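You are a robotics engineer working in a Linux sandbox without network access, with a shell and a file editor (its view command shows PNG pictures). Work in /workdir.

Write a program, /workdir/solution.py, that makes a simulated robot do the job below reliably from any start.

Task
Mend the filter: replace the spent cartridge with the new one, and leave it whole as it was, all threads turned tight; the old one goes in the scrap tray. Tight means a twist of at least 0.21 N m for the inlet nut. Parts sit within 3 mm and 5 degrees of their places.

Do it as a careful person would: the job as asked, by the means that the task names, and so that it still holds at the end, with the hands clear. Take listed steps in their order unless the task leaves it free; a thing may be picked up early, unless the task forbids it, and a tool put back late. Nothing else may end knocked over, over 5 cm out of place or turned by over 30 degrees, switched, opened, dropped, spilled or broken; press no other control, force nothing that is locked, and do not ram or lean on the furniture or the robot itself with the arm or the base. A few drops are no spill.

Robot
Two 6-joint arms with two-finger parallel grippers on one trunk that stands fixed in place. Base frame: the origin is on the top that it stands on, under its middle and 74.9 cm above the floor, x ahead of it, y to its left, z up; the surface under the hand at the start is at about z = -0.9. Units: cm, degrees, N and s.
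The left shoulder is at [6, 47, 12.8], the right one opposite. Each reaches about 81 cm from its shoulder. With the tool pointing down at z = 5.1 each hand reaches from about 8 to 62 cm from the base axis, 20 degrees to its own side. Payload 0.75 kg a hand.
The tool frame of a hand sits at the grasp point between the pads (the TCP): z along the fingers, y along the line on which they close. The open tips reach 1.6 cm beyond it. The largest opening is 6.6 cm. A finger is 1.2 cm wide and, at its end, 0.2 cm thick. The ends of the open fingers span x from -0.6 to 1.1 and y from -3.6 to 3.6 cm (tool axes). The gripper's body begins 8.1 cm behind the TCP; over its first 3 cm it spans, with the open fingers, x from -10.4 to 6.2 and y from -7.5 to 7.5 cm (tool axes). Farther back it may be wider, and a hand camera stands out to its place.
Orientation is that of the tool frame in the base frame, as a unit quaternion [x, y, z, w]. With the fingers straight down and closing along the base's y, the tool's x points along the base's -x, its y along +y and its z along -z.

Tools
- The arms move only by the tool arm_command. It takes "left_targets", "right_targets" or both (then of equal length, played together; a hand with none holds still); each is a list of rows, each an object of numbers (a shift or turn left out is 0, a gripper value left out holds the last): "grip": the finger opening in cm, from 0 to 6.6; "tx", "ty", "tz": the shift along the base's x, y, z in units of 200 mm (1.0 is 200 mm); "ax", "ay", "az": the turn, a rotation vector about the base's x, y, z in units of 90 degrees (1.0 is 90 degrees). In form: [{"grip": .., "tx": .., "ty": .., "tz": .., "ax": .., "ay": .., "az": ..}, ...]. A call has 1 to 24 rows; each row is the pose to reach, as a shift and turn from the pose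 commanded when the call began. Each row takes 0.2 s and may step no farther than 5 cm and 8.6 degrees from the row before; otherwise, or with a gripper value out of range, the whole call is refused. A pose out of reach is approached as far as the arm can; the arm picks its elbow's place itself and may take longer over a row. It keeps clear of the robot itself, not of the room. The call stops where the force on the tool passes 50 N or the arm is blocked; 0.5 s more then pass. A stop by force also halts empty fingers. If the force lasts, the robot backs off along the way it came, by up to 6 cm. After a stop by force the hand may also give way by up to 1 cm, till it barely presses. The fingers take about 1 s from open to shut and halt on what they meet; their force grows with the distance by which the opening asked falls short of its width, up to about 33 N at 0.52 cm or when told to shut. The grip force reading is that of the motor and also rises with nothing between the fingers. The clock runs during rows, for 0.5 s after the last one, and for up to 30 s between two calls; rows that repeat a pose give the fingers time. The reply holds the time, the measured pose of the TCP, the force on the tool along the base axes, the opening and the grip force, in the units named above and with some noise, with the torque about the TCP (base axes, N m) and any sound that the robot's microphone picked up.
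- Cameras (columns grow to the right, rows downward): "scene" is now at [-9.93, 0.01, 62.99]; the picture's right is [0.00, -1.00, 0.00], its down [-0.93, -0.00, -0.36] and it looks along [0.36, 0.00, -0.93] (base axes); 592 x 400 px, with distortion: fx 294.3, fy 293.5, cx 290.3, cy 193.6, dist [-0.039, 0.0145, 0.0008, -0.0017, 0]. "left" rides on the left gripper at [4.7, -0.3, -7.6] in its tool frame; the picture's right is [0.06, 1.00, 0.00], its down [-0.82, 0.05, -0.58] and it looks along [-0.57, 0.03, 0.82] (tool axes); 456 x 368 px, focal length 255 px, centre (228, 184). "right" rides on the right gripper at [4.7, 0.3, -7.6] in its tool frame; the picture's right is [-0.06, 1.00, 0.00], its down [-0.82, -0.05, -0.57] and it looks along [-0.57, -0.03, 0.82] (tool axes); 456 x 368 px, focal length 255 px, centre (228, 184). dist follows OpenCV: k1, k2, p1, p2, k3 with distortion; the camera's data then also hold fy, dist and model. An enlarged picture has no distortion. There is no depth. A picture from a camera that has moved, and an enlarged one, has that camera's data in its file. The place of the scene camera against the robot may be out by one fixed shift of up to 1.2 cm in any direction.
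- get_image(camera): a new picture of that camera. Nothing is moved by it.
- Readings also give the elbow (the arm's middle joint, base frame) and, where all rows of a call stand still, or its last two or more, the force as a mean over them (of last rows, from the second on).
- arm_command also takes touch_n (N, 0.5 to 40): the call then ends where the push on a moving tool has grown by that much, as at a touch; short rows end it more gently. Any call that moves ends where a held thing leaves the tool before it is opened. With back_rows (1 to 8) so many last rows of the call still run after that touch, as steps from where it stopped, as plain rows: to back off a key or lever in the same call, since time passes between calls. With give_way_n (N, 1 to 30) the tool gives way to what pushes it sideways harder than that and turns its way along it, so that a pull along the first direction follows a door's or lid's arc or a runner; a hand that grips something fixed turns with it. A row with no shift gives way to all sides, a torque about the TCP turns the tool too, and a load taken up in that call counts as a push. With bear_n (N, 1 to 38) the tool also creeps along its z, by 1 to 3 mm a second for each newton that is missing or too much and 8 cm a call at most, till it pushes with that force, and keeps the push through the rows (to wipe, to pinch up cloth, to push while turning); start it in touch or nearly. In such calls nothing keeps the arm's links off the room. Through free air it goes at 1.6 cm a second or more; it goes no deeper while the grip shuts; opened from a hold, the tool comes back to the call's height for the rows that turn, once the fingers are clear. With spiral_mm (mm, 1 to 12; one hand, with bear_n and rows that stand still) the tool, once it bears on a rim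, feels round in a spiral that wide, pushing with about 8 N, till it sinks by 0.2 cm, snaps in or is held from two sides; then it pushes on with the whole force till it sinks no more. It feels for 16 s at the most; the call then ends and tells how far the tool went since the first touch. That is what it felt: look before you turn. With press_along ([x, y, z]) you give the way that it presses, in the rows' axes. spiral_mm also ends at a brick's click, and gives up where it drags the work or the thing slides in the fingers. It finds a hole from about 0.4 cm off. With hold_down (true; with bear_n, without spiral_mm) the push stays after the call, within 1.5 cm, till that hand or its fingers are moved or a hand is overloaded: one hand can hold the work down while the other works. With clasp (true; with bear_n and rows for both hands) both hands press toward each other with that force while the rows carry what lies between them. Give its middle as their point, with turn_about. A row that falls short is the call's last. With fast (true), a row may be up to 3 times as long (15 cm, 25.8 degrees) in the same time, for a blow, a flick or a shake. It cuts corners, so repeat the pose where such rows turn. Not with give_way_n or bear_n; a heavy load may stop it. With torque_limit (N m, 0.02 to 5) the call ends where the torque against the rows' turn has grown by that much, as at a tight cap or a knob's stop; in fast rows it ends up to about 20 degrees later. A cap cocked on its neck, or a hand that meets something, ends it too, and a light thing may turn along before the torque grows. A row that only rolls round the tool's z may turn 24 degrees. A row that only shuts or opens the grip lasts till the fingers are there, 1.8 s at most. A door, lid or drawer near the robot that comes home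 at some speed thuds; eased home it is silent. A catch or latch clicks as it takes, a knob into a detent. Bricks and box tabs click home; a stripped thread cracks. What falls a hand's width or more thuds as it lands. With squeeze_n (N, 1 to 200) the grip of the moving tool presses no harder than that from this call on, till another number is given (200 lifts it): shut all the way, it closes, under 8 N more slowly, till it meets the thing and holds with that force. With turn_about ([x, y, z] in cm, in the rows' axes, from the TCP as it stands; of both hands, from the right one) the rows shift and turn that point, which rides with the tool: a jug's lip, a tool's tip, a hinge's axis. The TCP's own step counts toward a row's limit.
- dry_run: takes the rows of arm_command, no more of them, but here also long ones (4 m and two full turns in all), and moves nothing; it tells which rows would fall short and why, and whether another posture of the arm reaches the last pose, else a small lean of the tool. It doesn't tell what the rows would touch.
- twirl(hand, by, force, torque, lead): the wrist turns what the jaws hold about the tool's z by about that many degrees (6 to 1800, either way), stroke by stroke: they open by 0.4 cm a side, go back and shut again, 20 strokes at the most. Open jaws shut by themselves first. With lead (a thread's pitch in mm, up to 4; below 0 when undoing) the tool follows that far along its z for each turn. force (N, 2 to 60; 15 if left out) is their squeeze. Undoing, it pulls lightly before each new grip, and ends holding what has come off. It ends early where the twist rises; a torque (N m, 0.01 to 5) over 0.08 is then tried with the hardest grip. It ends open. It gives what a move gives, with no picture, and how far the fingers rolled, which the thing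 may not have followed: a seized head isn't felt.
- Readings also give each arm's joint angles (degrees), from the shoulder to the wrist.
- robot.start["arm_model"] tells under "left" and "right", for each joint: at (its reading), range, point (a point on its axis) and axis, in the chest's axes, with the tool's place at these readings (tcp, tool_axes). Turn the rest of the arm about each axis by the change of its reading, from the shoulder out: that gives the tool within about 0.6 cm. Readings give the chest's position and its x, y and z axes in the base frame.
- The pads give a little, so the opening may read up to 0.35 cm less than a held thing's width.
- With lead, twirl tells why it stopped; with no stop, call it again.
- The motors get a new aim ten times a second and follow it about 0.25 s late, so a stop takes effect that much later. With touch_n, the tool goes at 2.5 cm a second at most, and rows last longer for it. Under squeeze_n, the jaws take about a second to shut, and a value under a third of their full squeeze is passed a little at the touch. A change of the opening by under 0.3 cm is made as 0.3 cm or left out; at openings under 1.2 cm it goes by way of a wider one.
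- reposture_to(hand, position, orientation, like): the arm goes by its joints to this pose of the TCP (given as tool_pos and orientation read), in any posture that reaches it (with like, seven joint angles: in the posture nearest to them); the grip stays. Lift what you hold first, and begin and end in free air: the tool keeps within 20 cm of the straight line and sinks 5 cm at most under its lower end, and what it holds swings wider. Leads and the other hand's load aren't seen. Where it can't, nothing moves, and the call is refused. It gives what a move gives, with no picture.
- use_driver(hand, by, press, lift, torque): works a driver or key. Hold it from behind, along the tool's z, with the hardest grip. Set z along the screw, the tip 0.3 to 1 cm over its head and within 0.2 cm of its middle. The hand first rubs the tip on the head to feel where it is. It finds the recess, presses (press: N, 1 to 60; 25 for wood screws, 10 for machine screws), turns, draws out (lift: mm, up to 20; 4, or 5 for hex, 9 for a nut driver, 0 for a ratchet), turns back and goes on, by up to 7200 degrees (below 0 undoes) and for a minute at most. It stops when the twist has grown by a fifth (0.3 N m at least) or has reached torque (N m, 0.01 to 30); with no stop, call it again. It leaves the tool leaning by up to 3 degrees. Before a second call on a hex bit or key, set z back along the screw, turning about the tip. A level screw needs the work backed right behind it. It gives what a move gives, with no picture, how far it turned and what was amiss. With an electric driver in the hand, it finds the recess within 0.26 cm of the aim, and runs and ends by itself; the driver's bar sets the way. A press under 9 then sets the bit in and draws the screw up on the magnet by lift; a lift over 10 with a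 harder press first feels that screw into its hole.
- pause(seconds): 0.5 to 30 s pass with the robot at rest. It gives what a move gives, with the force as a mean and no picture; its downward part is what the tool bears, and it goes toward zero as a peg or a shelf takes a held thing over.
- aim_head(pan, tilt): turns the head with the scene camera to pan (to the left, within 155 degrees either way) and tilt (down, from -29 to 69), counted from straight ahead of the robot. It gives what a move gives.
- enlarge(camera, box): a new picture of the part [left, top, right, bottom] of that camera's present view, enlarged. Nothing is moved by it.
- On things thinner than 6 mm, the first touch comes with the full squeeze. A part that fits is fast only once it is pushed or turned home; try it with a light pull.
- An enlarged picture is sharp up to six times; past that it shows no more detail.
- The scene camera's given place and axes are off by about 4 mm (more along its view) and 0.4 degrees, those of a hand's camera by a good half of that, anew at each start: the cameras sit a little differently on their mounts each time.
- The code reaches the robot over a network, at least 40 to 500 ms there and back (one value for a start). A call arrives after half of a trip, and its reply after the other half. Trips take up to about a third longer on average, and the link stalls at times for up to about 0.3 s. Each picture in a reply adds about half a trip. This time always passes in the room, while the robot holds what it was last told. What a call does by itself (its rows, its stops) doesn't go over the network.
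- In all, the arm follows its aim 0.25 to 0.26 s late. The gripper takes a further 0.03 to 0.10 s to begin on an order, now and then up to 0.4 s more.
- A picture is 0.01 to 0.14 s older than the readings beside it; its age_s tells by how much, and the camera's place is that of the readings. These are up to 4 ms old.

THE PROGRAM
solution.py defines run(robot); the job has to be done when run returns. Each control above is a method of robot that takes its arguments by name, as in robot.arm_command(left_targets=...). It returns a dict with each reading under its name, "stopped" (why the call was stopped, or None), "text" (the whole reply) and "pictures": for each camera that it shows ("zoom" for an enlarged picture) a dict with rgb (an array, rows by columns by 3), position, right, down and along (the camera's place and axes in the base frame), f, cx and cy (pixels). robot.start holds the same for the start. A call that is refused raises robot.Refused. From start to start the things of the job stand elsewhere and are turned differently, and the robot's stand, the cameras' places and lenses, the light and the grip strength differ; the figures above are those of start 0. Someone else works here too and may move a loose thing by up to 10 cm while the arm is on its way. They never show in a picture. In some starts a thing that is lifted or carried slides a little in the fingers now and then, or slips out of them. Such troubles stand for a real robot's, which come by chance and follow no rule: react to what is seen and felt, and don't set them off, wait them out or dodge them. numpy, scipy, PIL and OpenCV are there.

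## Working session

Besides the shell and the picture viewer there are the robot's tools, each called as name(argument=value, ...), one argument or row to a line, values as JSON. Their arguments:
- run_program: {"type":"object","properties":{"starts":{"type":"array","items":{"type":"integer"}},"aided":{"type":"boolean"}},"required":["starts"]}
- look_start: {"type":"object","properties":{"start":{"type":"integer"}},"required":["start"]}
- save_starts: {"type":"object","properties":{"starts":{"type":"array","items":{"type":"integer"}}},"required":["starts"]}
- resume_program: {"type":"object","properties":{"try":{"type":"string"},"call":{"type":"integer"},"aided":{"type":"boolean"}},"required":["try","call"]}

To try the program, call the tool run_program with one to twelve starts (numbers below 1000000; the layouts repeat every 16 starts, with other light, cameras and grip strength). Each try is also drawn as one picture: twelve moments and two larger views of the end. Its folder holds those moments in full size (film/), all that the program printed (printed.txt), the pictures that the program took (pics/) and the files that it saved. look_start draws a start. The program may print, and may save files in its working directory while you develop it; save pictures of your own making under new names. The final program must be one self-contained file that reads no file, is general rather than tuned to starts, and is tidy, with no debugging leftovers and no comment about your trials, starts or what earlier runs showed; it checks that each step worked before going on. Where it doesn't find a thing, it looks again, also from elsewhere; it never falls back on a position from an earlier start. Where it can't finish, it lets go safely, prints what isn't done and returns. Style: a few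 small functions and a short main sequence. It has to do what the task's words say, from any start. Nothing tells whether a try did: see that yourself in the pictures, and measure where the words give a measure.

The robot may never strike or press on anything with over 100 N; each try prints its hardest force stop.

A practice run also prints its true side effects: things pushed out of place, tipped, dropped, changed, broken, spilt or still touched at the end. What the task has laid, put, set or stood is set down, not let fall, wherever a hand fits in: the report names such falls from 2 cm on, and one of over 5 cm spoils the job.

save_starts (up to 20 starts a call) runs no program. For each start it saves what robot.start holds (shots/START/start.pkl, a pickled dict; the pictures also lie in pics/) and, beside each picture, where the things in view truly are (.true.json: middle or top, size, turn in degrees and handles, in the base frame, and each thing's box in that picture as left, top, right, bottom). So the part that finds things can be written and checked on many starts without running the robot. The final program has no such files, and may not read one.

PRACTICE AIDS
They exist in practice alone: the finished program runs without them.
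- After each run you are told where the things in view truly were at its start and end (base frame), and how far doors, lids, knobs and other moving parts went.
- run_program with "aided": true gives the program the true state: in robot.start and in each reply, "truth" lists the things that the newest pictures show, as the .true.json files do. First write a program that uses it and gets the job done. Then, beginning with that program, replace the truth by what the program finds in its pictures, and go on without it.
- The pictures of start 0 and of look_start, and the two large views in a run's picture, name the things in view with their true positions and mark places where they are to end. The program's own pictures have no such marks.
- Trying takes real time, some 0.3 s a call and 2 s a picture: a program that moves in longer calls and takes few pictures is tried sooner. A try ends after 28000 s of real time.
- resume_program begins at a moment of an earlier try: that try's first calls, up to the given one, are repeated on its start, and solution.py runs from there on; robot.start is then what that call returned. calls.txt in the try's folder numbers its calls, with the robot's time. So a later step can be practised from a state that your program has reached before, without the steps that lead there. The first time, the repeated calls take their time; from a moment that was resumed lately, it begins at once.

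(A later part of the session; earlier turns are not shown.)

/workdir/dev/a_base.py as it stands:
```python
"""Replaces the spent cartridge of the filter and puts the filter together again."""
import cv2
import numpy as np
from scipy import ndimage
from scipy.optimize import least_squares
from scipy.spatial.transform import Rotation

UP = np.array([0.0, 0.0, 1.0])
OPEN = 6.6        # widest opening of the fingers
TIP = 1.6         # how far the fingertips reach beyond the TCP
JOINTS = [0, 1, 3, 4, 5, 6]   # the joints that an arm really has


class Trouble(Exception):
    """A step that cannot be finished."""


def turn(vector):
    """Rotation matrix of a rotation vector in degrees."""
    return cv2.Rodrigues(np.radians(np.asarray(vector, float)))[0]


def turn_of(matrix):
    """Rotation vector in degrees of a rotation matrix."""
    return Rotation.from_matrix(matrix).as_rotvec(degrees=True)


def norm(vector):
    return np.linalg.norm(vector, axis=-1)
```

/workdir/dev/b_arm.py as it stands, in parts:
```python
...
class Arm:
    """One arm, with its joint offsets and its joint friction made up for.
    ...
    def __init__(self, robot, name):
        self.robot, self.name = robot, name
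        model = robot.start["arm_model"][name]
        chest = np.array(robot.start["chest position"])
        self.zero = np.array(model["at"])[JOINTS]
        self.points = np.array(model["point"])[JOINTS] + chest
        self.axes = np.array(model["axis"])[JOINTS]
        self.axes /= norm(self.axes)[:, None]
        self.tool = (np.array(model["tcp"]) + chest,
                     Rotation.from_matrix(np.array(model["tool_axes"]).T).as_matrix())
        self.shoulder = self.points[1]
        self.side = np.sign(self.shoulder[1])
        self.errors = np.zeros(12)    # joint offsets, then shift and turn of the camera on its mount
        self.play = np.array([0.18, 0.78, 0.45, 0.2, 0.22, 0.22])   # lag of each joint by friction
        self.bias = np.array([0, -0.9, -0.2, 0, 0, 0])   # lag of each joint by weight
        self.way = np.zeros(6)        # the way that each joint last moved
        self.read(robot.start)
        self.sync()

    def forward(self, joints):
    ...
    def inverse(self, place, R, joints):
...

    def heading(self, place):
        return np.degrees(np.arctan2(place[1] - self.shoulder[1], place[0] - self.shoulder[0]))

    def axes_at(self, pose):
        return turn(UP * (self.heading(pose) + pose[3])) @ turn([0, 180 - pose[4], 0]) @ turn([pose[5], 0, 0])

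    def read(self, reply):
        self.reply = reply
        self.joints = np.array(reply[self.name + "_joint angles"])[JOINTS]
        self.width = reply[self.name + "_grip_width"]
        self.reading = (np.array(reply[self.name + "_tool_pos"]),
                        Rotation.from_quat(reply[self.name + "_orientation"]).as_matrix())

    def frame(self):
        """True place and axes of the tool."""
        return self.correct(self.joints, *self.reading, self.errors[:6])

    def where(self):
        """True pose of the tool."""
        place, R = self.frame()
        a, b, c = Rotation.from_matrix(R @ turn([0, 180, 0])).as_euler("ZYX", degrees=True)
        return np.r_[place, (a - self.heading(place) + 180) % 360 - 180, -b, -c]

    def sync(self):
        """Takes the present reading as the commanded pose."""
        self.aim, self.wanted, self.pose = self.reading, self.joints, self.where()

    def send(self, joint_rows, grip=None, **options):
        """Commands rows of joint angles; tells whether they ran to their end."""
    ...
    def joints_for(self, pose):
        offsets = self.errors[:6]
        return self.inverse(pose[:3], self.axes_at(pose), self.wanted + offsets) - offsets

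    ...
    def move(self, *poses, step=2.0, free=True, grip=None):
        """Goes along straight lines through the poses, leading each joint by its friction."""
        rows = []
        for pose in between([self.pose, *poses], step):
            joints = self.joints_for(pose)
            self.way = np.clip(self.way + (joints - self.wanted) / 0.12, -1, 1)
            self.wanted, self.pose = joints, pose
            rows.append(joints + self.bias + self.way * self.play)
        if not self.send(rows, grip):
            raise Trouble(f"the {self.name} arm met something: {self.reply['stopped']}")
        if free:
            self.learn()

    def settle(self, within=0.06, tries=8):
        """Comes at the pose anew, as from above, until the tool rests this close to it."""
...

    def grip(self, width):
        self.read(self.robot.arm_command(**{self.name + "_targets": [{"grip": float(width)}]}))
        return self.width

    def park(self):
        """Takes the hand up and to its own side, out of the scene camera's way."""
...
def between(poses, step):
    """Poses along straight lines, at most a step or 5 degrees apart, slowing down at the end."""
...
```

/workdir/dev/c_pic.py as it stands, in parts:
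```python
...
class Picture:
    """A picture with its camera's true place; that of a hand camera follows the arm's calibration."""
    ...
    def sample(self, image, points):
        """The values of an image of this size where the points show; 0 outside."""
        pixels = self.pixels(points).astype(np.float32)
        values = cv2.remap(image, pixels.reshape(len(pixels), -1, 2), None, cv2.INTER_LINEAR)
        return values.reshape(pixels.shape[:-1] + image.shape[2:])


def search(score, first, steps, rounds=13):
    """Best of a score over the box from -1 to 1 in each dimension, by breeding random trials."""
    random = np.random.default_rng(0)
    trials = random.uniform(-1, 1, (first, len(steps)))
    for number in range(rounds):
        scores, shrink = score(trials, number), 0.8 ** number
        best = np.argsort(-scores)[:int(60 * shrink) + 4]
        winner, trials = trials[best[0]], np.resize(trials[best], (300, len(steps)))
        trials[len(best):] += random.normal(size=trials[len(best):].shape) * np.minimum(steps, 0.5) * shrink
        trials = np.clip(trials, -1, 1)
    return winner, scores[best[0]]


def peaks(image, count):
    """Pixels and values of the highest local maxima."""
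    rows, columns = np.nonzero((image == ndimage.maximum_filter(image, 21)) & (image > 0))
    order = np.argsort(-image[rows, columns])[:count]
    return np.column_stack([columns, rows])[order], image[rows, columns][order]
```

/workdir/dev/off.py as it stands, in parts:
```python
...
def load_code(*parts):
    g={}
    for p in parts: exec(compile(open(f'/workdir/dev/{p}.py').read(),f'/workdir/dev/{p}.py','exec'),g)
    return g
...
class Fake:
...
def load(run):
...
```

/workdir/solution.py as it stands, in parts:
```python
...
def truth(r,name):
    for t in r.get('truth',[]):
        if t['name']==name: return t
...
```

View /workdir/pics/m.png

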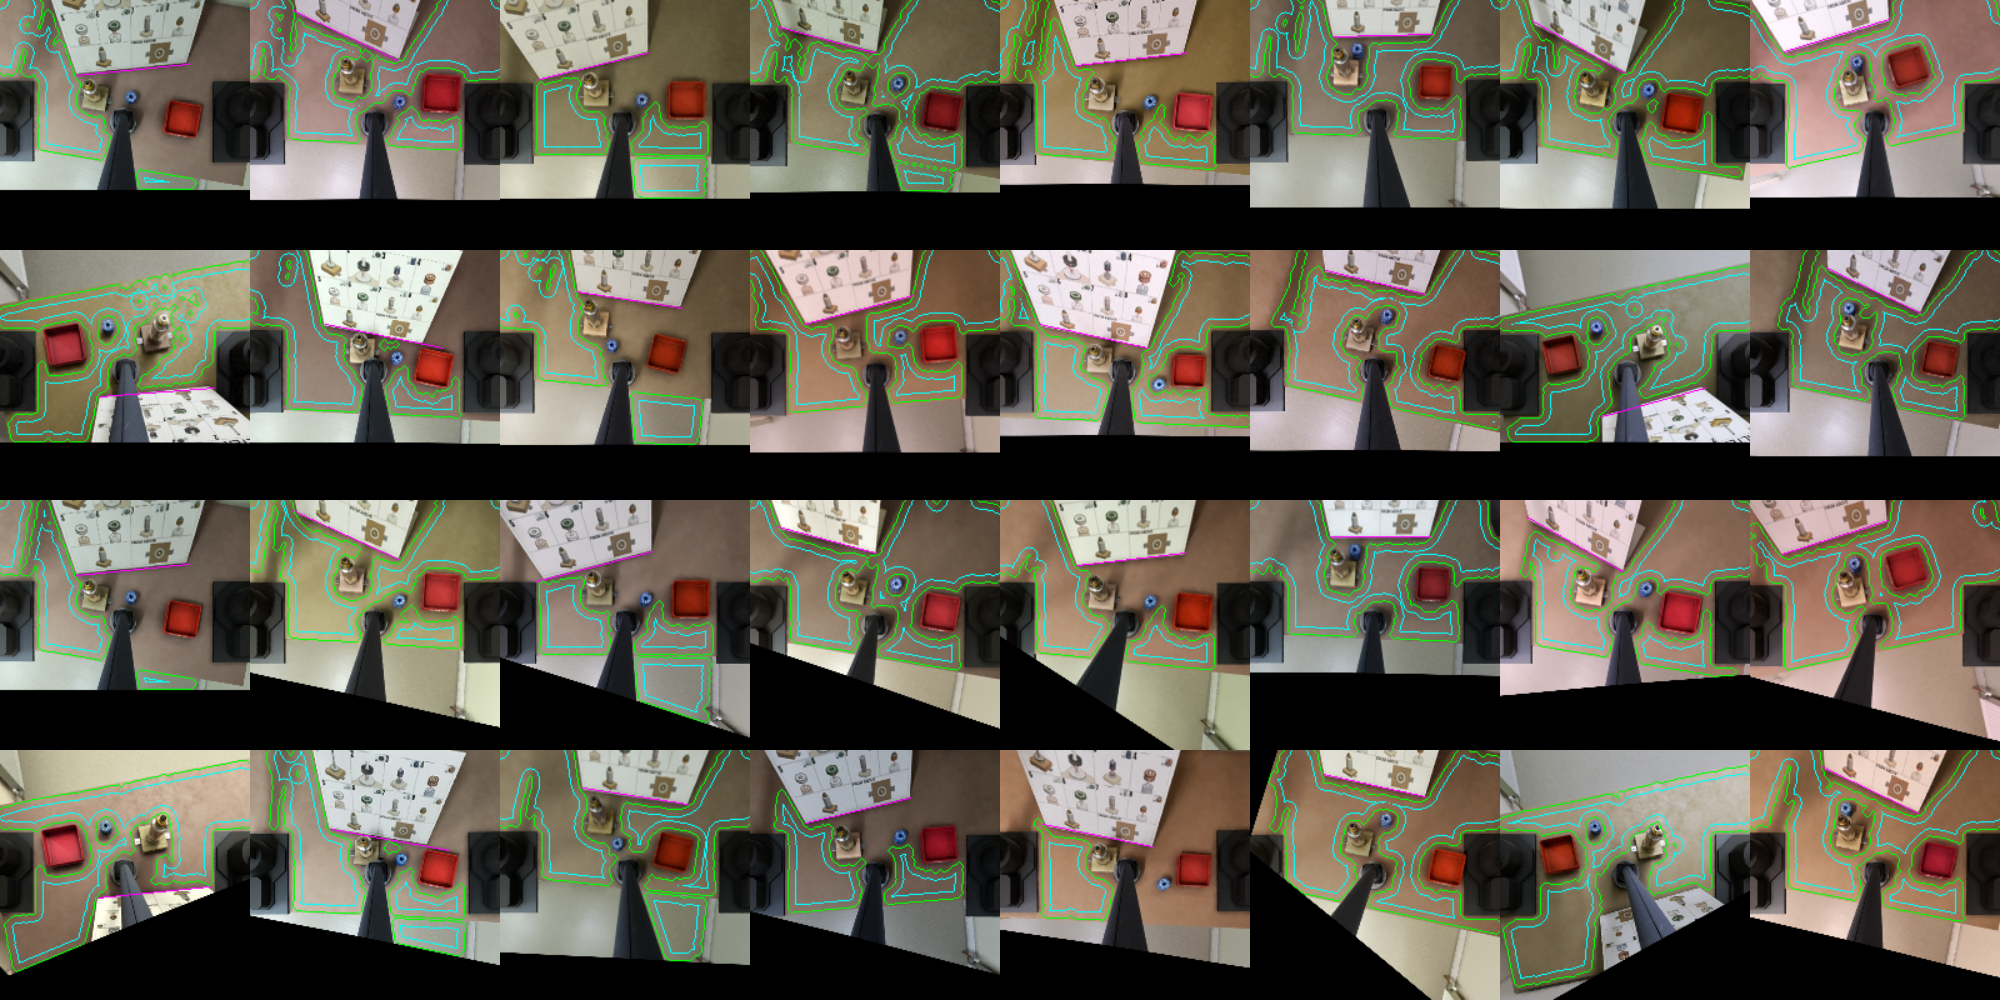

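```bash
cd /workdir/dev && python3 - <<'E'
import pickle
st=pickle.load(open('/workdir/shots/0/start.pkl','rb'))
print(st['arm_model']['left']); print({k:v for k,v in st['pictures']['left'].items() if k!='rgb'})
E
cat ../runs/006_start0/calls.txt | tail -5; ls ../runs/014_start17
```

```text
{'at': [3.11, -8.42, 0.01, 91.29, 0.04, 97.65, 3.05], 'range': [[-175.0, 175.0], [-104.0, 70.0], [0.0, 0.0], [2.0, 178.0], [-175.0, 175.0], [-105.0, 126.0], [-175.0, 175.0]], 'point': [[6.0, 47.0, -4.8], [6.0, 47.0, 0.0], [6.0, 47.0, 0.0], [7.5, 46.92, 30.55], [27.31, 45.84, 33.03], [37.22, 45.3, 34.27], [37.13, 45.3, 23.8]], 'axis': [[0.0, 0.0, -1.0], [0.0543, 0.9985, 0.0], [0.0, 0.0, 0.0], [0.0543, 0.9985, 0.0], [-0.9908, 0.0538, -0.124], [0.0543, 0.9985, -0.0006], [0.0092, 0.0001, 1.0]], 'slides': [False, False, False, False, False, False, False], 'tcp': [37.05, 45.3, 14.3], 'tool_axes': [[-1.0, 0.0003, 0.0084], [0.0003, 1.0, -0.0001], [-0.0084, -0.0001, -1.0]]}
{'position': array([32.41, 45.03, 34.76]), 'right': array([-5.950e-02,  9.982e-01, -2.000e-04]), 'down': array([0.8215, 0.049 , 0.568 ]), 'along': array([ 0.5669,  0.0336, -0.8231]), 'f': 255.0, 'cx': 228.0, 'cy': 184.0, 'age_s': 0.033}
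57 270.7 s arm_command
58 271.5 s arm_command
59 271.6 s get_image
60 271.8 s enlarge
61 271.9 s enlarge
calls.txt
film
film.png
log.pkl
pics
printed.txt
solution.py
```

```bash
cd /workdir/dev && python3 - <<'E'
s=open('b_arm.py').read()
s=s.replace('''        self.read(robot.start)
        self.sync()
''','''        self.calibrated = False
        self.read(robot.start)
        self.sync()
        camera, (place, R) = Picture(robot.start["pictures"][name]), self.reading
        self.camera = camera, (camera.place - place) @ R, R.T @ camera.axes
''')
s=s.replace('''    def heading(self, place):
        return np.degrees(np.arctan2(place[1] - self.shoulder[1], place[0] - self.shoulder[0]))

    def axes_at(self, pose):
        return turn(UP * (self.heading(pose) + pose[3])) @ turn([0, 180 - pose[4], 0]) @ turn([pose[5], 0, 0])
''','''    def heading(self, place):
        return np.degrees(np.arctan2(place[..., 1] - self.shoulder[1], place[..., 0] - self.shoulder[0]))

    def axes_at(self, pose):
        angles = np.stack([self.heading(pose) + pose[..., 3], 180 - pose[..., 4], pose[..., 5]], -1)
        return Rotation.from_euler("ZYX", angles, degrees=True).as_matrix()
''')
s=s.replace('''        for pose in between([self.pose, *poses], step):
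            joints''','''        for pose in between([self.pose, *poses], step):
            joints''')
s=s.replace('''    def grip(self, width):
        self.read(self.robot.arm_command(**{self.name + "_targets": [{"grip": float(width)}]}))
        return self.width
''','''    def roll(self, to, **options):
        """Turns the last joint alone; tells whether it got there."""
        step = np.zeros(6)
        step[5] = to - self.pose[3]
        base = self.inverse(*self.aim, self.wanted)
        count = int(abs(step[5]) / options.pop("pace", 15)) + 1
        self.wanted, self.pose = self.wanted + step, np.r_[self.pose[:3], to, self.pose[4:]]
        return self.send([base + step * (i + 1) / count for i in range(count)], **options)

    def grip(self, width, **options):
        self.read(self.robot.arm_command(**{self.name + "_targets": [{"grip": float(width)}]}, **options))
        return self.width

    def snap(self, point, radius):
        """A picture of the hand camera, enlarged on a ball round the point."""
        (camera, offset, axes), (place, R) = self.camera, self.frame()
        camera.place, camera.axes = place + R @ offset, R @ axes
        return Picture(camera.enlarge(self.robot, self.name, point, radius), self)
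''')
open('b_arm.py','w').write(s)
s=open('c_pic.py').read()
s=s.replace('''

def search(''','''
    def enlarge(self, robot, camera, point, radius):
        """The data of a new picture from this camera, enlarged on a ball round the point."""
        half = np.minimum(self.size / self.size[1] * self.focal * radius / norm(point - self.place), self.size / 2)
        middle = np.clip(self.pixels(point), half, self.size - half)
        return robot.enlarge(camera=camera, box=np.r_[middle - half, middle + half].round(1).tolist())["pictures"]["zoom"]


def search(''')
open('c_pic.py','w').write(s)
E
cat > d_rim.py <<'E'
def edge_field(picture):
    """Edge strength, evened out over the picture, times the cosine and sine of twice its direction."""
    smooth = cv2.GaussianBlur(np.sqrt(picture.rgb + 4), (0, 0), 0.8)
    slope = (cv2.Scharr(smooth, -1, 1, 0) + 1j * cv2.Scharr(smooth, -1, 0, 1)) / 32
    power = (np.abs(slope) ** 2).sum(-1)
    field = (slope ** 2).sum(-1) / np.sqrt((power + 0.01) * (cv2.GaussianBlur(power, (0, 0), 4) + 0.02))
    return np.dstack([field.real, field.imag]).astype(np.float32)


def rim_scores(picture, field, rims, tops, axes, count):
    """How well the edges follow these circles [radius, height], for each top centre and axis."""
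    angles = np.linspace(0, 2 * np.pi, count, endpoint=False)[:, None]
    u = np.cross(axes, [0.01, 1, 0.01])
    u /= norm(u)[:, None]
    outward = u[:, None] * np.cos(angles) + np.cross(axes, u)[:, None] * np.sin(angles)
    points = (tops[:, None, None] + rims[:, 0, None, None] * outward[:, None]
              + rims[:, 1, None, None] * axes[:, None, None])
    pixels = picture.pixels(points).astype(np.float32)
    along = (np.roll(pixels, 1, 2) - np.roll(pixels, -1, 2)) @ [1, 1j]
    seen = cv2.remap(field, pixels.reshape(len(tops), -1, 2), None, cv2.INTER_LINEAR).reshape(pixels.shape) @ [1, -1j]
    fit = -np.real(seen * along ** 2) / (np.abs(along) ** 2 + 1e-9)
    facing = ((picture.place - points[0]) * outward[0]).sum(-1) > 0
    return fit[:, facing | (rims[:, 1:] > -0.5)].mean(-1)


def fit_rims(picture, rims, top, reach, depth, tilt=0, axis=UP):
    """Top centre, axis and score of a round part, sought within a reach sideways, a depth and a tilt."""
    sight = (top - picture.place) / norm(top - picture.place)
    side = np.cross(sight, picture.axes[:, 1])
    side /= norm(side)
    across = np.cross(axis, side) / norm(np.cross(axis, side))
    shifts = np.array([side * reach, across * reach, sight * depth])
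    tilts = np.array([side, across]) * np.radians(tilt)
    field, per_cm = edge_field(picture), picture.focal[0] / norm(top - picture.place)
    fields = [cv2.GaussianBlur(field, (0, 0), blur * per_cm) for blur in (0.05, 0.02)] + [field]

    def frames(trials):
        axes = axis + trials[:, 3:] @ tilts
        return top + trials[:, :3] @ shifts, axes / norm(axes)[:, None]

    def score(trials, number):
        return rim_scores(picture, fields[min(number // 3, 2)], rims, *frames(trials), 32 if number < 6 else 72)

    steps = np.array([0.05, 0.05, 0.025 * norm(top - picture.place), 3, 3]) / np.maximum([reach, reach, depth, tilt, tilt], 1e-3)
    best, quality = search(score, int(np.clip(900 * reach ** 2, 1500, 12000)), steps)
    tops, axes = frames(best[None])
    return tops[0], axes[0], quality


E
cat > e_scene.py <<'E'
# ---------------------------------------------------------------- the scene camera

def yellowness(rgb):
    """How much more yellow each pixel is than its surroundings."""
    red, green, blue = cv2.GaussianBlur(rgb, (0, 0), 0.7).transpose(2, 0, 1)
    yellow = cv2.morphologyEx((np.minimum(red, green) - blue) / (red + 30), cv2.MORPH_TOPHAT, np.ones((11, 11)))
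    return yellow * np.clip((green - blue) / (green + 10) - 0.3, 0, 0.35)


def blueness(rgb):
    red, green, blue = cv2.GaussianBlur(rgb, (0, 0), 1.5).transpose(2, 0, 1)
    return np.clip((blue - np.maximum(red, 0.8 * green)) / (blue + 30) - 0.2, 0, 0.2)


def find_leaflet(scene, table):
    """Middle of the leaflet's bottom edge, the way into it and half its width."""
    light = np.log(scene.rgb[..., 2] + 20)
    paper = cv2.morphologyEx(light, cv2.MORPH_CLOSE, np.ones((7, 7)))
    ink = np.minimum(cv2.blur(1.0 * ((paper - light > 0.15) & (paper > np.percentile(paper, 65))), (15, 15)), 0.1)
    middle = scene.points(peaks(cv2.GaussianBlur(ink, (0, 0), 40, borderType=cv2.BORDER_CONSTANT), 1), table + 12)[0]

    def edges(trials):
        yaw = np.arctan2(middle[1], middle[0]) + 0.9 * trials[:, 0]
        into = np.column_stack([np.cos(yaw), np.sin(yaw), 0 * yaw])
        foot = middle - 12 * UP + into * (10 * trials[:, 1:2] - 5) + np.cross(UP, into) * 12 * trials[:, 2:3]
        return foot, into, 21 + 3 * trials[:, 3]

    def score(trials, _):
        foot, into, half = edges(trials)
        line = foot[:, None] + np.cross(UP, into)[:, None] * (half[:, None] * np.linspace(-1, 1, 60))[..., None]
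        steps = [scene.sample(paper, line + d * into[:, None]) - scene.sample(paper, line - d * into[:, None])
                 for d in (0.5, 1.5, 3)]
        return half * (np.clip(steps, -0.05, 0.25).mean((0, 2)) - 0.08)

    return [value[0] for value in edges(search(score, 4000, [0.05, 0.1, 0.15, 0.3])[0][None])]


def find_tray(picture, table):
    """Middle of the tray's floor, its axes and half its width; None if it does not show whole."""
    red, green, blue = cv2.GaussianBlur(picture.rgb, (0, 0), 0.7).transpose(2, 0, 1)
    labels, count = ndimage.label((red > 2.1 * green + 8) & (red > 1.8 * blue))
    if not count:
        return None
    pixels = np.argwhere(labels == 1 + np.argmax(np.bincount(labels.ravel())[1:]))[:, ::-1]
    middle, size, angle = cv2.minAreaRect(picture.points(pixels, table + 3)[:, :2].astype(np.float32))
    return (np.r_[middle, table + 0.4], turn(UP * angle), max(size) / 2) if min(size) > 10.5 else None


def bare_table(scene, table):
    """Places on the table, 2 cm apart, with nothing round them."""
    line = np.arange(-40, 40, 0.5)
    cells = np.stack(np.meshgrid(line, line, [table], indexing="ij"), -1)[:, :, 0]
    light = np.log(scene.sample(cv2.GaussianBlur(scene.rgb, (0, 0), 2), cells) + 15)
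    slope = norm(np.concatenate(np.gradient(light - 0.7 * light.mean(-1, keepdims=True), axis=(0, 1)), -1))
    middle = (np.abs(cells[..., 0] - 10) < 9) & (np.abs(cells[..., 1]) < 30)
    labels, _ = ndimage.label(ndimage.binary_opening(slope < 0.014 + np.percentile(slope[middle], 20), iterations=2))
    bare = ndimage.distance_transform_edt(np.isin(labels, labels[middle & (labels > 0)])) * 0.5 > 2.4
    return cells[::4, ::4][bare[::4, ::4]]


E
cat > f_room.py <<'E'
# ---------------------------------------------------------------- the room

HAND = np.array([[0, 6.2, -9.2, 1.9], [0, -6.2, -9.2, 1.9], [0, 3.3, -9.2, 2.2], [0, -3.3, -9.2, 2.2],
                 [0, 0, -10.5, 2.6], [5.1, 0, -8.3, 1.4], [-8.6, 0, -11.8, 3], [-5, 0, -13, 2.2],
                 [0, 0, -13, 3.4], [0, 0, -17, 3.6], [0, 0, -20.5, 3.8]])     # balls: x, y, z, radius
FINGER = np.array([[0, 0.2, 1, 0.7], [0, 0.6, -1.5, 1.3], [1, 1, -5.3, 1.8], [-1, 1, -5.3, 1.8]])
WRIST, BONE = 20.0, 30.3      # lengths from the TCP to the wrist, and of the upper arm and forearm


class Part:
    """A round part: the circles that show on it, its size, and where its top is."""

    def __init__(self, name, rims, radius, height, depth, colour=None):
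        self.name, self.colour = name, colour
        self.model = np.array(rims, float), radius, height
        self.depth = depth      # how far under its top the TCP goes
        self.top = None
        self.resize(1.03)

    def resize(self, scale):
        self.scale = scale
        self.rims, self.radius, self.height = (value * scale for value in self.model)


class Room:
    """What stands on the table, and how well a hand keeps clear of it."""

    def __init__(self, parts):
        self.parts = parts
        self.table, self.rod, self.leaflet, self.tray, self.bare = -0.5, None, None, None, None

    def distance(self, points, skip=()):
        """How far the points are from everything but the table and the things to skip."""
        posts = [(0, 0, 5.4, 5.5), (0, 0, 4.0, 8.6), (6, 47, 9, 15), (6, -47, 9, 15)]
        posts += [(*part.top[:2], part.radius, part.top[2]) for part in self.parts
                  if part.top is not None and part not in skip]
        if "filter" not in skip:
            posts += [(*self.rod[:2], 6.7, self.table + 2.4), (*self.rod[:2], 2.7, self.table + 5), (*self.rod[:2], 0.6, self.rod[2])]
        x, y, z = np.moveaxis(points, -1, 0)
        gaps = [np.hypot((x - 0.5) * 0.949 + (z - 9) * 0.315, y) - 1.8]      # the mast
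        for px, py, radius, top in posts:
            out, over = np.hypot(x - px, y - py) - radius, z - top
            gaps.append(np.where((out > 0) & (over > 0), np.hypot(out, over), np.maximum(out, over)))
        foot, into, half = self.leaflet
        deep, high = (points - foot) @ into, z - self.table
        gaps.append(np.max([0.32 * high - 0.947 * deep, deep - 21, high - 28.5,
                            np.abs((points - foot) @ np.cross(UP, into)) - half], 0) - 0.5)
        if self.tray is not None and "tray" not in skip:
            middle, axes, half = self.tray
            gaps.append(np.maximum(np.abs((points - middle) @ axes[:, :2]).max(-1) - half, high - 3.8))
        return np.min(gaps, 0)

    def clearance(self, arm, poses, skip=(), width=OPEN):
        """How far the arm keeps from the things and from the ends of its reach, at each pose."""
        finger = FINGER + [0, width / 2, 0, 0]
        balls = np.vstack([HAND, finger, finger * [1, -1, 1, 1]])
        R = arm.axes_at(poses)
        points = poses[:, None, :3] + balls[:, :3] @ R.transpose(0, 2, 1)
        wrist = poses[:, :3] - WRIST * R[:, :, 2]
        span = wrist - arm.shoulder
        length = norm(span)[:, None]
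        lift = UP - span * span[:, 2:] / length ** 2
        elbow = arm.shoulder + span / 2 + lift / norm(lift)[:, None] * np.sqrt(np.maximum(BONE ** 2 - length ** 2 / 4, 0))
        bend = np.degrees(np.arccos(np.clip(((wrist - elbow) * R[:, :, 2]).sum(-1) / BONE, -1, 1)))
        forearm = np.stack([wrist + (elbow - wrist) * share for share in (0.2, 0.4, 0.6)], 1)
        gaps = self.distance(np.hstack([points, forearm]), skip) - np.r_[balls[:, 3], [3.3] * 3]
        outward = ((elbow - arm.shoulder) * span / norm(span[:, :2])[:, None])[:, :2].sum(-1)
        return np.min([gaps.min(-1), (points[..., 2] - balls[:, 3]).min(-1) - self.table + 3,
                       2 * (60 - length[:, 0]), outward + 15, (bend - 12) / 4, (122 - bend) / 2], 0)

    def route(self, arm, goal, load=None):
        """Poses that lead the hand, with the part that it holds, clear of everything to the goal."""
        start, hang = arm.pose, load.height - load.depth if load else TIP

        def corners(trials):
            shifts = trials.reshape(-1, 2, 3) * [14, 14, 12] + [0, 0, 8]
            poses = np.tile([start, start, goal, goal], (len(trials), 1, 1))
            poses[:, 1:3, :3] += shifts
            return poses

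        def gaps(paths):
            shares = np.linspace(0, 1, 8)[:, None]
            poses = (paths[:, :-1, None] * (1 - shares) + paths[:, 1:, None] * shares).reshape(-1, 6)
            gap = np.minimum(self.clearance(arm, poses, [load], arm.width), poses[:, 2] - hang - self.table)
            if load:
                body = poses[:, None, :3] - np.linspace(hang, -load.depth, 3)[:, None] * UP
                gap = np.minimum(gap, self.distance(body + load.radius * 0.7 * UP, [load]).min(-1) - load.radius * 1.25)
            return gap.reshape(len(paths), -1)

        def score(trials, _):
            paths = corners(trials)
            tight = np.maximum(3 - gaps(paths), 0)
            return -norm(np.diff(paths[..., :3], axis=1)).sum(-1) - 3 * (tight ** 2).sum(-1)

        straight = np.linspace(start, goal, 4)
        gap = gaps(straight[None])[0]
        enough = min(2.5, gap[0] - 0.3, gap[-1] - 0.3)
        if gap.min() > enough:
            return [goal]
        path = corners(search(score, 400, [0.3] * 6, 7)[0][None])
        if gaps(path).min() < min(enough, 0.3):
            raise Trouble(f"the {arm.name} hand has no free way to {np.round(goal[:3], 1)}")
        return list(path[0, 1:])

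    def holds(self, arm, part, tops, tilt, rise, skip=()):
        """For each place of the part's top, the best pose to hold it there and to lift it, and its cost."""
        rolls = np.arange(-150, 151, 15.0)
        poses = np.zeros((len(tops), len(rolls), 6))
        poses[..., :3], poses[..., 3], poses[..., 4] = (np.array(tops) - part.depth * UP)[:, None], rolls, tilt
        gap = np.min([self.clearance(arm, poses.reshape(-1, 6) + share * rise * np.eye(6)[2], [part, *skip])
                      for share in (0, 0.5, 1)], 0).reshape(poses.shape[:2])
        cost = np.where(gap > 0.6, np.maximum(3.5 - gap, 0) ** 2 + (rolls / 70) ** 2 + (tilt / 15) ** 2, np.inf)
        return poses[np.arange(len(tops)), cost.argmin(1)], cost.min(1)


E
cat > g_job.py <<'E'
# ---------------------------------------------------------------- the job

SPIGOT = [(0.99, -0.075), (0.913, 0), (0.67, 0), (0.595, -0.075)]
CARTRIDGE = [(2.1, -0.05), (0.6, 0)]
SEATS = {"inlet nut": 15.35, "filter housing": 12.9, "top rings": 12.3, "spent cartridge": 8.4, "new cartridge": 8.4}
ROD = 13.9       # heights of the parts' tops and of the rod over the table
SPREAD = np.array([1.0, 0.4, 0.4, 2.5, 2.5, 2.5, 0.2, 0.2, 0.2, 0.2, 0.2, 0.2])   # of an arm's errors
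RISE = np.eye(6)[2]


class Missed(Trouble):
    """A part is not where it was thought to be, or has left the fingers."""


class Job:
    def __init__(self, robot):
        self.robot = robot
        self.arms = [Arm(robot, "left"), Arm(robot, "right")]
        self.nut = Part("inlet nut", SPIGOT, 1.5, 2.42, 0.5, yellowness)
        self.housing = Part("filter housing", [(2.5, -0.3), (0.6, 0)], 2.53, 8.9, 1.7)
        self.rings = Part("top rings", [(2.1, -0.05), (1.85, 0), (0.87, 0), (0.6, 0)], 2.1, 3.9, 1.85)
        self.spent = Part("spent cartridge", CARTRIDGE, 2.1, 3.55, 1.0)
        self.new = Part("new cartridge", CARTRIDGE, 2.1, 3.55, 1.0, blueness)
        self.room = Room([self.nut, self.housing, self.rings, self.spent, self.new])
        self.shift = np.zeros(3)      # of the scene camera from its given place
        self.scale = 1.03

    def scene(self):
        picture = Picture(self.robot.get_image(camera="scene")["pictures"]["scene"])
        picture.place = picture.place + self.shift
        return picture

    def spot_part(self, scene, part, height):
        """Where the scene camera shows the part's top."""
        best = None, 0.3
        for guess in scene.points(peaks(cv2.GaussianBlur(part.colour(scene.rgb), (0, 0), 4), 4), height - 1):
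            zoom = Picture(scene.enlarge(self.robot, "scene", guess, 6))
            zoom.place = scene.place
            top, _, quality = fit_rims(zoom, part.rims, scene.points(scene.pixels(guess), height)[0], 2.5, 2.5)
            note("spot", part.name, top, quality)
            if quality > best[1]:
                best = top, quality
            if quality > 0.7:
                break
        return best[0]

    def survey(self, scene):
        room = self.room
        room.leaflet = find_leaflet(scene, room.table)
        room.tray = find_tray(scene, room.table)
        room.bare = bare_table(scene, room.table)
        self.new.top = self.spot_part(scene, self.new, room.table + self.new.height)

    def seat(self, part):
        """Where the part's top is in the filter."""
        return np.r_[self.room.rod[:2], self.room.table + SEATS[part.name] * self.scale]

    def place_filter(self, nut_top):
        self.room.table = nut_top[2] - SEATS[self.nut.name] * self.scale
        self.room.rod = np.r_[nut_top[:2], self.room.table + ROD * self.scale]
        for part in self.room.parts:
            part.resize(self.scale)
        for part in (self.nut, self.housing, self.rings, self.spent):
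            part.top = self.seat(part)

    def begin(self):
        for arm in self.arms:
            arm.park()
        self.robot.aim_head(pan=0, tilt=69)
        scene = self.scene()
        seen = self.spot_part(scene, self.nut, self.room.table + SEATS[self.nut.name] * self.scale)
        if seen is None:
            raise Trouble("the filter does not show")
        self.place_filter(scene.points(scene.pixels(seen), self.room.table + SEATS[self.nut.name] * self.scale)[0])
        self.survey(scene)
        self.worker, self.helper = sorted(self.arms, key=lambda arm: norm(arm.shoulder - seen))
        guessed = self.scale
        self.scale = self.calibrate(self.worker, self.nut, 0.8)
        self.shift = self.nut.top - scene.place - (seen - scene.place) * self.scale / guessed
        self.place_filter(self.nut.top)
        scene.place = scene.place + self.shift
        self.survey_again(scene)

    def survey_again(self, scene):
        room = self.room
        room.leaflet = find_leaflet(scene, room.table)
        room.tray = find_tray(scene, room.table)
        room.bare = bare_table(scene, room.table)
        if self.new.top is not None:
            self.new.top = scene.points(scene.pixels(self.new.top + self.shift), room.table + self.new.height)[0]
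        note("survey", self.scale, self.shift, room.table, self.new.top, room.tray[0])

    def go(self, arm, pose, load=None):
        arm.move(*self.room.route(arm, pose, load), step=2 if load else 3)

    def views(self, arm, part, count):
        """Free poses, as unlike as can be, from which the hand camera sees the part's top."""
        views = np.random.default_rng(0).uniform([-3, -1.5, 4, -100, -18, -16], [0, 1.5, 10, 100, 35, 16], (800, 6))
        views[0] = [0, 0, 10, 0, 0, 0]
        poses = np.column_stack([np.tile(part.top, (len(views), 1)), views[:, 3:]])
        poses[:, :3] -= (arm.axes_at(poses) @ views[:, :3, None])[..., 0]
        gap = self.room.clearance(arm, poses)
        free = gap > min(3, np.sort(gap)[-60])
        marks, poses = views[free] * [3, 3, 4, 0.3, 1, 1], poses[free]
        chosen = [np.argmin(norm(marks - [0, 0, 40, 0, 0, 0]))]
        while len(chosen) < count:
            chosen.append(norm(marks[:, None] - marks[chosen]).min(1).argmax())
        return poses[chosen[:1] + sorted(chosen[1:], key=lambda index: poses[index, 3])]

    def calibrate(self, arm, part, doubt):
        """Finds the arm's errors and the part's place from many views of its top; gives its scale."""
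        guess = part.top
        self.go(arm, self.views(arm, part, 1)[0])
        self.look(arm, part, 3.0, 3.0)
        pictures = []
        for pose in self.views(arm, part, 11):
            self.go(arm, pose)
            pictures.append(arm.snap(part.top, part.rims[:, 0].max() + 2))
        values = np.r_[arm.errors, part.top, part.scale]
        for reach in (1.8, 0.4):
            rims, scale = part.model[0] * values[15], values[15]
            fits = [fit_rims(picture, rims, values[12:15], reach, reach) for picture in pictures]
            seen = np.array([(top - picture.place) @ picture.axes for picture, (top, _, _) in zip(pictures, fits)])

            def misses(values):
                for picture in pictures:
                    picture.calibrate(values[:12])
                thought = np.array([(values[12:15] - picture.place) @ picture.axes for picture in pictures])
                ratio = norm(thought) / norm(seen)
                return np.r_[(thought / ratio[:, None] - seen).ravel() / 0.015, (ratio * scale / values[15] - 1) / 0.005,
                             values[:12] / SPREAD, (values[12:14] - guess[:2]) / doubt]

            values = least_squares(misses, values, loss="cauchy", f_scale=3).x
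            miss = norm(misses(values)[:3 * len(pictures)].reshape(-1, 3))
            note("calibrate", arm.name, values, miss, np.array([fit[2] for fit in fits]))
        if np.sort(miss)[-3] > 4:
            raise Missed(f"the views of the {part.name} do not agree")
        arm.errors, part.top, arm.calibrated = values[:12], values[12:15], True
        arm.pose = arm.where()
        return values[15]

    def look(self, arm, part, reach=1.0, depth=0.0):
        """Finds the part's top with the hand camera."""
        picture = arm.snap(part.top, part.rims[:, 0].max() + reach + 0.3)
        top, _, quality = fit_rims(picture, part.rims, part.top, reach, depth)
        note("look", part.name, top, top - part.top, quality)
        if quality < 0.25:
            raise Missed(f"the {part.name} is not where it was")
        part.top = top

    def look_in_hand(self, arm, part):
        """Finds the top and the axis of the held part in the tool's frame."""
        place, R = arm.frame()
        top, axis = place + R @ arm.held[0], R @ arm.held[1]
        top, axis, quality = fit_rims(arm.snap(top, part.rims[:, 0].max() + 1), part.rims, top, 0.6, 0.8, 8, axis)
        note("in hand", part.name, (top - place) @ R - arm.held[0], np.degrees(axis @ R - arm.held[1]), quality, arm.width)

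    def grasp(self, arm, part, pose):
        """Comes down on the part and closes the fingers on it."""
        above = (part.depth + TIP + 2.5) * RISE
        if self.on_rod(part):
            above = max(above[2], self.room.rod[2] - pose[2] + TIP + 1) * RISE
        self.go(arm, pose + above)
        self.look(arm, part)
        pose = np.r_[part.top - part.depth * UP, pose[3:]]
        arm.move(pose + 0.0 * RISE, step=1.5)
        arm.settle()
        place, R = arm.frame()
        arm.held = (part.top - place) @ R, UP @ R
        arm.grip(0)
        note("grasp", part.name, arm.where() - pose, arm.width, 2 * part.radius)
        if abs(arm.width - 2 * part.radius) > 0.5:
            arm.grip(OPEN)
            arm.move(pose + above)
            raise Missed(f"the fingers did not close on the {part.name}")

    def on_rod(self, part):
        return norm(part.top[:2] - self.room.rod[:2]) < 1 and part.top[2] - part.height > self.room.table + 2

    def rise(self, part):
        return self.room.rod[2] - part.top[2] + part.height + 1.5 if self.on_rod(part) else 4

    def lift(self, arm, part):
        arm.move(arm.pose + self.rise(part) * RISE, step=1)
        self.look_in_hand(arm, part)

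    def release(self, arm, part, top):
        arm.grip(min(2 * part.radius + 1.5, OPEN))
        part.top = top
        arm.move(arm.pose + (part.depth + TIP + 2.5) * RISE, step=1.5)
        arm.grip(OPEN)

    def set_down(self, arm, part, pose):
        self.go(arm, pose + 4 * RISE, part)
        self.look_in_hand(arm, part)
        arm.move(pose + 0.5 * RISE, step=1.5)
        arm.move(pose - 0.15 * RISE, step=0.4, free=False)
        note("down", arm.where() - pose)
        self.release(arm, part, pose[:3] + part.depth * UP)
        self.look(arm, part, 1.0, 0.6)

    def thread(self, arm, part, pose):
        """Lowers the held part over the rod to this pose."""
        entry = np.r_[self.room.rod + (part.height - part.depth) * UP, pose[3:]]
        self.go(arm, entry + 2 * RISE, part)
        self.look_in_hand(arm, part)
        arm.move(entry + 0.4 * RISE, step=1)
        arm.settle()
        if pose[2] < entry[2] - 2:
            arm.move(entry - 1.2 * RISE, step=0.4, free=False)
            note("entry", arm.where() - arm.pose)
        arm.move(pose - 0.2 * RISE, step=0.7, free=False)
        note("seat", arm.where() - pose)

    def free_spots(self, part):
        room = self.room
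        spots = room.bare + part.height * UP
        gap = room.distance(room.bare + UP, [part]) - part.radius
        return spots[gap > 1.5], gap[gap > 1.5]

    def set_aside(self, part):
        arm = self.worker
        spots, gap = self.free_spots(part)
        poses, cost = self.room.holds(arm, part, spots, 0, 5)
        cost += np.maximum(7 - gap, 0) ** 2 / 4 + norm(spots - self.room.rod) / 10 + np.maximum(16 - norm((spots - self.room.rod)[:, :2]), 0)
        note("aside", part.name, poses[cost.argmin()], cost.min())
        self.set_down(arm, part, poses[cost.argmin()])

    def take(self, arm, part, tilt=0):
        skip = self.room.parts if self.on_rod(part) else ()
        skip = [other for other in skip if other.top is not None and self.on_rod(other)]
        poses, cost = self.room.holds(arm, part, [part.top], tilt, self.rise(part), skip)
        note("take", part.name, poses[0], cost)
        self.grasp(arm, part, poses[0])
        self.lift(arm, part)

    def sweep(self, arm, pose):
        """The widest range of rolls that is free at this pose."""
        rolls = np.arange(-150, 151, 10.0)
        poses = np.tile(pose, (len(rolls), 1))
        poses[:, 3] = rolls
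        gap = self.room.clearance(arm, poses, [self.nut, self.housing, self.rings, self.spent], 4.6)
        labels, _ = ndimage.label(gap > min(2, np.sort(gap)[-10]))
        free = rolls[labels == 1 + np.bincount(labels)[1:].argmax()]
        note("sweep", free[0], free[-1], gap.min())
        return free[0], free[-1]

    def unscrew(self):
        arm, nut = self.worker, self.nut
        pose = np.r_[nut.top - nut.depth * UP, 0, 0, 0]
        pose[3], end = self.sweep(arm, pose)
        start = pose[3]
        self.grasp(arm, nut, pose)
        for stroke in range(12):
            arm.roll(end)
            note("stroke", arm.where() - arm.pose, arm.reply[arm.name + "_torque"], arm.width)
            low = arm.where()
            arm.move(arm.pose + 1.2 * RISE, step=0.6, free=False)
            note("pull", arm.where() - low, arm.reply[arm.name + "_force"])
            if arm.where()[2] - low[2] > 0.7:
                return self.lift(arm, nut)
            arm.move(arm.pose - (1.2 - 0.15 * (end - start) / 360) * RISE, free=False)
            arm.grip(2 * nut.radius + 1.4)
            arm.roll(start, pace=22)
            arm.settle()
            arm.grip(0)
        raise Trouble("the nut does not come off")


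def run(robot):
    job = Job(robot)
    job.begin()
    job.unscrew()
    job.set_aside(job.nut)
    for part in (job.housing, job.rings):
        job.take(job.worker, part)
        job.set_aside(part)
    job.take(job.worker, job.spent)
    job.set_aside(job.spent)
E
cat > devlog.py <<'E'


import pickle, time, traceback
np.set_printoptions(precision=2, suppress=True, linewidth=200)
NOTES=[]; SPY=None
def note(*a):
    line=f"[{len(SPY.log) if SPY else 0}] "+' '.join(f"{x:.2f}" if isinstance(x,(float,np.floating)) else str(x) for x in a)
    NOTES.append(line)
class Spy:
    def __init__(s,robot):
        s._r=robot; s.start=robot.start; s.Refused=robot.Refused; s.log=[]; s.truth={}
        for t in robot.start.get('truth',[]): s.truth[t['name']]=t
    def __getattr__(s,name):
        f=getattr(s._r,name)
        def g(**kw):
            r=f(**kw)
            for t in r.get('truth',[]): s.truth[t['name']]=t
            s.log.append((name,kw,{k:(v if k!='pictures' else {c:{a:b for a,b in p.items() if a!='rgb'} for c,p in v.items()}) for k,v in r.items()}))
            if r.get('stopped'): note('STOPPED',r['stopped'])
            if r.get('sound') or r.get('sounds') or 'sound' in r.get('text',''): note('SOUND',[l for l in r['text'].split('\n') if 'sound' in l])
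            return r
        return g
FITS=[]
_fit=fit_rims
def fit_rims(picture,rims,top,reach,depth,tilt=0,axis=UP):
    out=_fit(picture,rims,top,reach,depth,tilt,axis)
    FITS.append(dict(call=getattr(picture,'call',None),place=picture.place,axes=picture.axes,rims=rims,top=top,axis=axis,args=(reach,depth,tilt),out=out,given=picture.given[0],f=picture.focal[0],c=picture.centre))
    return out
_pinit=Picture.__init__
def _init(self,data,arm=None):
    _pinit(self,data,arm); self.call=len(SPY.log) if SPY else 0
Picture.__init__=_init
JOB=[]
_jinit=Job.__init__
def _ji(self,robot):
    _jinit(self,robot); JOB.append(self)
Job.__init__=_ji
_run=run
def run(robot):
    global SPY
    NOTES.clear(); FITS.clear(); JOB.clear()
    SPY=Spy(robot); t=time.process_time()
    try: _run(SPY)
    except Exception:
        note(traceback.format_exc()); print(traceback.format_exc()[-300:])
    finally:
        note('cpu',time.process_time()-t)
        open('notes.txt','w').write('\n'.join(NOTES)+'\n')
        pickle.dump(({k:v for k,v in SPY.start.items() if k!='pictures'},SPY.log),open('log.pkl','wb'))
        pickle.dump(FITS,open('fits.pkl','wb'))
E
cat > build.sh <<'E'
cd /workdir/dev && cat a_base.py b_arm.py c_pic.py d_rim.py e_scene.py f_room.py g_job.py devlog.py "$@" > ../solution.py && python3 -m py_compile ../solution.py && rm -rf ../__pycache__
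E
python3 - <<'E'
s=open('/workdir/dev/c_pic.py').read()
s=s.replace('''    """Pixels and values of the highest local maxima."""''','''    """Pixels of the highest local maxima."""''').replace("[order], image[rows, columns][order]","[order]")
open('/workdir/dev/c_pic.py','w').write(s)
E
sh build.sh; python3 - <<'E'
import sys; sys.path.insert(0,'/workdir/dev')
from off import *
G=load_code('a_base','b_arm','c_pic','d_rim','e_scene','f_room','g_job'); globals().update(G)
st=pickle.load(open('/workdir/shots/0/start.pkl','rb'))
a=Arm(Fake(st),'left')
p=np.array([10,11,14,0,0,0.]); j0=a.joints_for(p); j1=a.joints_for(p+[0,0,0,30,0,0]); print(j0,j1)
print(a.axes_at(np.array([10,11,14,20,10,5.]))-turn(UP*(a.heading(p)+20))@turn([0,170,0])@turn([5,0,0]))
E
```

```text
[ 83.66   2.87 103.57   0.01  73.6   -0.05] [ 83.65   2.87 103.57   0.03  73.59  29.94]
[[-0.  0.  0.]
 [ 0.  0.  0.]
 [ 0.  0. -0.]]
```

run_program(
  starts=[0],
  aided=true,
)

```text
start 0: the program ran to its end; ended at 177 s after 130 calls; force stops 0; side effects: sf nut is still touched; picture: runs/015_start0/film.png
truly, at the start (base frame, cm): new cartridge middle [9.6, -3.0, 0.9], turned 155.0 degrees; filter housing middle [9.9, 11.0, 7.5], turned -100.0 degrees; inlet nut middle [9.9, 11.0, 13.3], turned -94.0 degrees; scrap top [1.1, -23.0, -0.5], turned -100.0 degrees
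truly, at the end (base frame, cm): new cartridge middle [9.6, -3.0, 0.9], turned 155.0 degrees; filter housing middle [9.9, 11.0, 7.5], turned -100.0 degrees; inlet nut middle [9.9, 11.0, 13.3], turned 28.0 degrees; scrap top [1.1, -23.0, -0.5], turned -100.0 degrees; leaflet middle [32.3, -2.2, 13.2], turned -84.0 degrees; scrap tray middle [1.1, -23.0, 0.9], turned -100.0 degrees
call last):
  File "solution.py", line 836, in run
    try: _run(SPY)
         ~~~~^^^^^
  File "solution.py", line 787, in run
    job.unscrew()
    ~~~~~~~~~~~^^
  File "solution.py", line 781, in unscrew
    raise Trouble("the nut does not come off")
<run_path>.Trouble: the nut does not come off
```

```bash
cd /workdir/runs/015_start0 && cut -c1-260 notes.txt | head -50; python3 - <<'E'
import pickle
st,log=pickle.load(open('log.pkl','rb'))
print(log[60][2]['text']); print(log[60][2].keys())
E
```

```text
[7] spot inlet nut [10.9  11.66 13.17] 1.07
[8] spot new cartridge [10.66 -2.6   0.79] 1.49
[10] look inlet nut [10.67 10.06 14.42] [ 0.67 -1.09 -0.89] 1.21
[32] calibrate left [-0.55  0.02  0.36  2.15  0.63 -2.98 -0.2  -0.34 -0.24 -0.2  -0.15 -0.06  9.46 10.86 14.57  1.01] [1.2  0.23 0.55 0.31 0.47 0.95 0.49 1.25 0.31 0.16 1.02] [1.29 0.91 1.11 1.33 1.35 1.25 1.23 0.85 1.06 1.27 0.89]
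[32] calibrate left [-0.53  0.03  0.33  2.06  0.64 -2.6  -0.25 -0.31 -0.14 -0.03 -0.01  0.04  9.49 10.85 14.57  1.  ] [0.61 0.41 0.44 0.85 0.57 0.55 0.4  0.74 0.72 0.64 0.42] [1.32 1.15 1.09 1.36 1.32 1.19 1.23 1.15 1.15 1.32 1.28]
[32] survey 1.00 [-0.85 -0.49  0.07] -0.82 [ 9.19 -3.01  2.74] [  0.81 -22.72  -0.42]
[32] sweep -80.00 -70.00 1.20
[35] look inlet nut [ 9.5  10.86 14.57] [ 0.    0.01 -0.  ] 1.19
[39] grasp inlet nut [ 0.06  0.01 -0.2   0.17  0.06  0.1 ] 2.79 3.01
[40] stroke [ 0.06  0.02 -0.2  -0.28  0.06  0.15] [0.08, 0.33, -0.05] 2.79
[41] pull [ 0.03 -0.01  0.03  0.52 -0.61  1.29] [-0.2, 1.0, -41.0]
[48] stroke [-0.02 -0.01 -0.05 -0.38  0.1  -0.07] [0.43, 0.27, -0.06] 2.82
[49] pull [ 0.02 -0.02  0.03  0.53 -0.57  1.08] [0.9, 0.4, -40.4]
[55] stroke [ 0.03 -0.01 -0.16 -0.45 -0.27 -0.03] [0.28, 0.25, -0.02] 2.88
[56] pull [ 0.01 -0.01  0.03  0.06 -0.3   1.  ] [1.7, 0.0, -38.4]
[62] stroke [ 0.05 -0.01 -0.07 -0.38 -0.04  0.01] [0.19, 0.47, -0.02] 2.79
[63] pull [ 0.03 -0.01  0.02  0.07 -0.53  0.96] [1.5, -0.5, -39.7]
[69] stroke [-0.04 -0.02 -0.1  -0.46 -0.06  0.13] [0.73, 0.29, -0.03] 2.82
[70] pull [ 0.02 -0.01  0.03  0.75 -0.52  0.85] [0.9, 0.9, -38.6]
[76] stroke [-0.03 -0.02 -0.21 -0.47 -0.4   0.07] [0.36, 0.33, -0.04] 2.88
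[77] pull [ 0.02 -0.01  0.01  0.31 -0.18  0.91] [2.0, 0.9, -42.6]
[83] stroke [-0.02 -0.03 -0.11 -0.38 -0.29  0.09] [0.24, 0.45, -0.03] 2.79
[84] pull [ 0.03  0.    0.01  0.16 -0.24  0.65] [2.2, -3.3, -43.5]
[91] stroke [ 0.03 -0.02 -0.05 -0.82 -0.07  0.24] [0.56, 0.26, -0.07] 2.85
[92] pull [ 0.02 -0.01  0.01  0.68 -0.23  0.55] [1.5, 0.5, -38.9]
[99] stroke [-0.   -0.01 -0.06 -0.64 -0.04  0.02] [0.42, 0.21, -0.03] 2.88
[100] pull [ 0.02 -0.01  0.03  0.29 -0.37  0.75] [2.1, -2.3, -40.2]
[107] stroke [-0.02 -0.03 -0.15 -0.26 -0.12 -0.22] [0.74, 0.3, 0.01] 2.79
[108] pull [ 0.03 -0.01  0.03  0.04 -0.55  1.06] [1.1, -0.2, -41.0]
[113] stroke [-0.04 -0.04 -0.16 -0.34 -0.25 -0.13] [0.75, 0.28, 0.01] 2.85
[114] pull [ 0.01 -0.01  0.03  0.52 -0.47  1.19] [2.2, 0.5, -39.9]
[123] stroke [-0.07 -0.04 -0.11 -0.41 -0.27 -0.02] [0.74, 0.27, -0.03] 2.85
[124] pull [ 0.02 -0.02  0.03  0.26 -0.43  1.09] [2.1, 1.1, -40.6]
[130] Traceback (most recent call last):
  File "solution.py", line 836, in run
    try: _run(SPY)
         ~~~~^^^^^
  File "solution.py", line 787, in run
    job.unscrew()
    ~~~~~~~~~~~^^
  File "solution.py", line 781, in unscrew
    raise Trouble("the nut does not come off")
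<run_path>.Trouble: the nut does not come off

[130] cpu 5.12
time: 92.3
left_tool_pos: [9.93, 10.48, 14.21]
left_orientation: [0.989, 0.149, 0.016, 0.01]
left_force: [1.0, 0.8, 2.6]
left_mean force: [0.57, 0.45, 2.83]
left_torque: [0.2, 0.02, 0.01]
left_grip_width: 2.79
left_gripper_force: 32.8
left_joint angles: [84.9, 3.0, 0.0, 103.1, -2.1, 72.9, -77.4]
left_elbow: [6.72, 39.51, 42.39]
right_tool_pos: [26.89, -41.97, 33.05]
right_orientation: [-0.114, 0.993, 0.001, 0.001]
right_force: [0.4, 0.4, 4.9]
right_mean force: [0.24, 0.74, 4.3]
right_torque: [-0.12, 0.23, -0.05]
right_grip_width: 6.6
right_gripper_force: 0.0
right_joint angles: [13.4, -23.9, 0.0, 93.7, 0.1, 110.1, 0.3]
right_elbow: [-0.5, -48.59, 42.6]
left joints allow a turn about the tool's z of: [90.0, -250.0]
chest position: [-0.0, 0.0, 12.8]
chest axes: [[1.0, 0.0, 0.0], [0.0, 1.0, 0.0], [0.0, 0.0, 1.0]]
head pan, tilt: [0.1, 68.8]
dict_keys(['stopped', 'text', 'time', 'left_tool_pos', 'left_orientation', 'left_force', 'left_mean force', 'left_torque', 'left_grip_width', 'left_gripper_force', 'left_joint angles', 'left_elbow', 'right_tool_pos', 'right_orientation', 'right_force', 'right_mean force', 'right_torque', 'right_grip_width', 'right_gripper_force', 'right_joint angles', 'right_elbow', "left joints allow a turn about the tool's z of", 'chest position', 'chest axes', 'head pan, tilt', 'truth', 'pictures'])
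```

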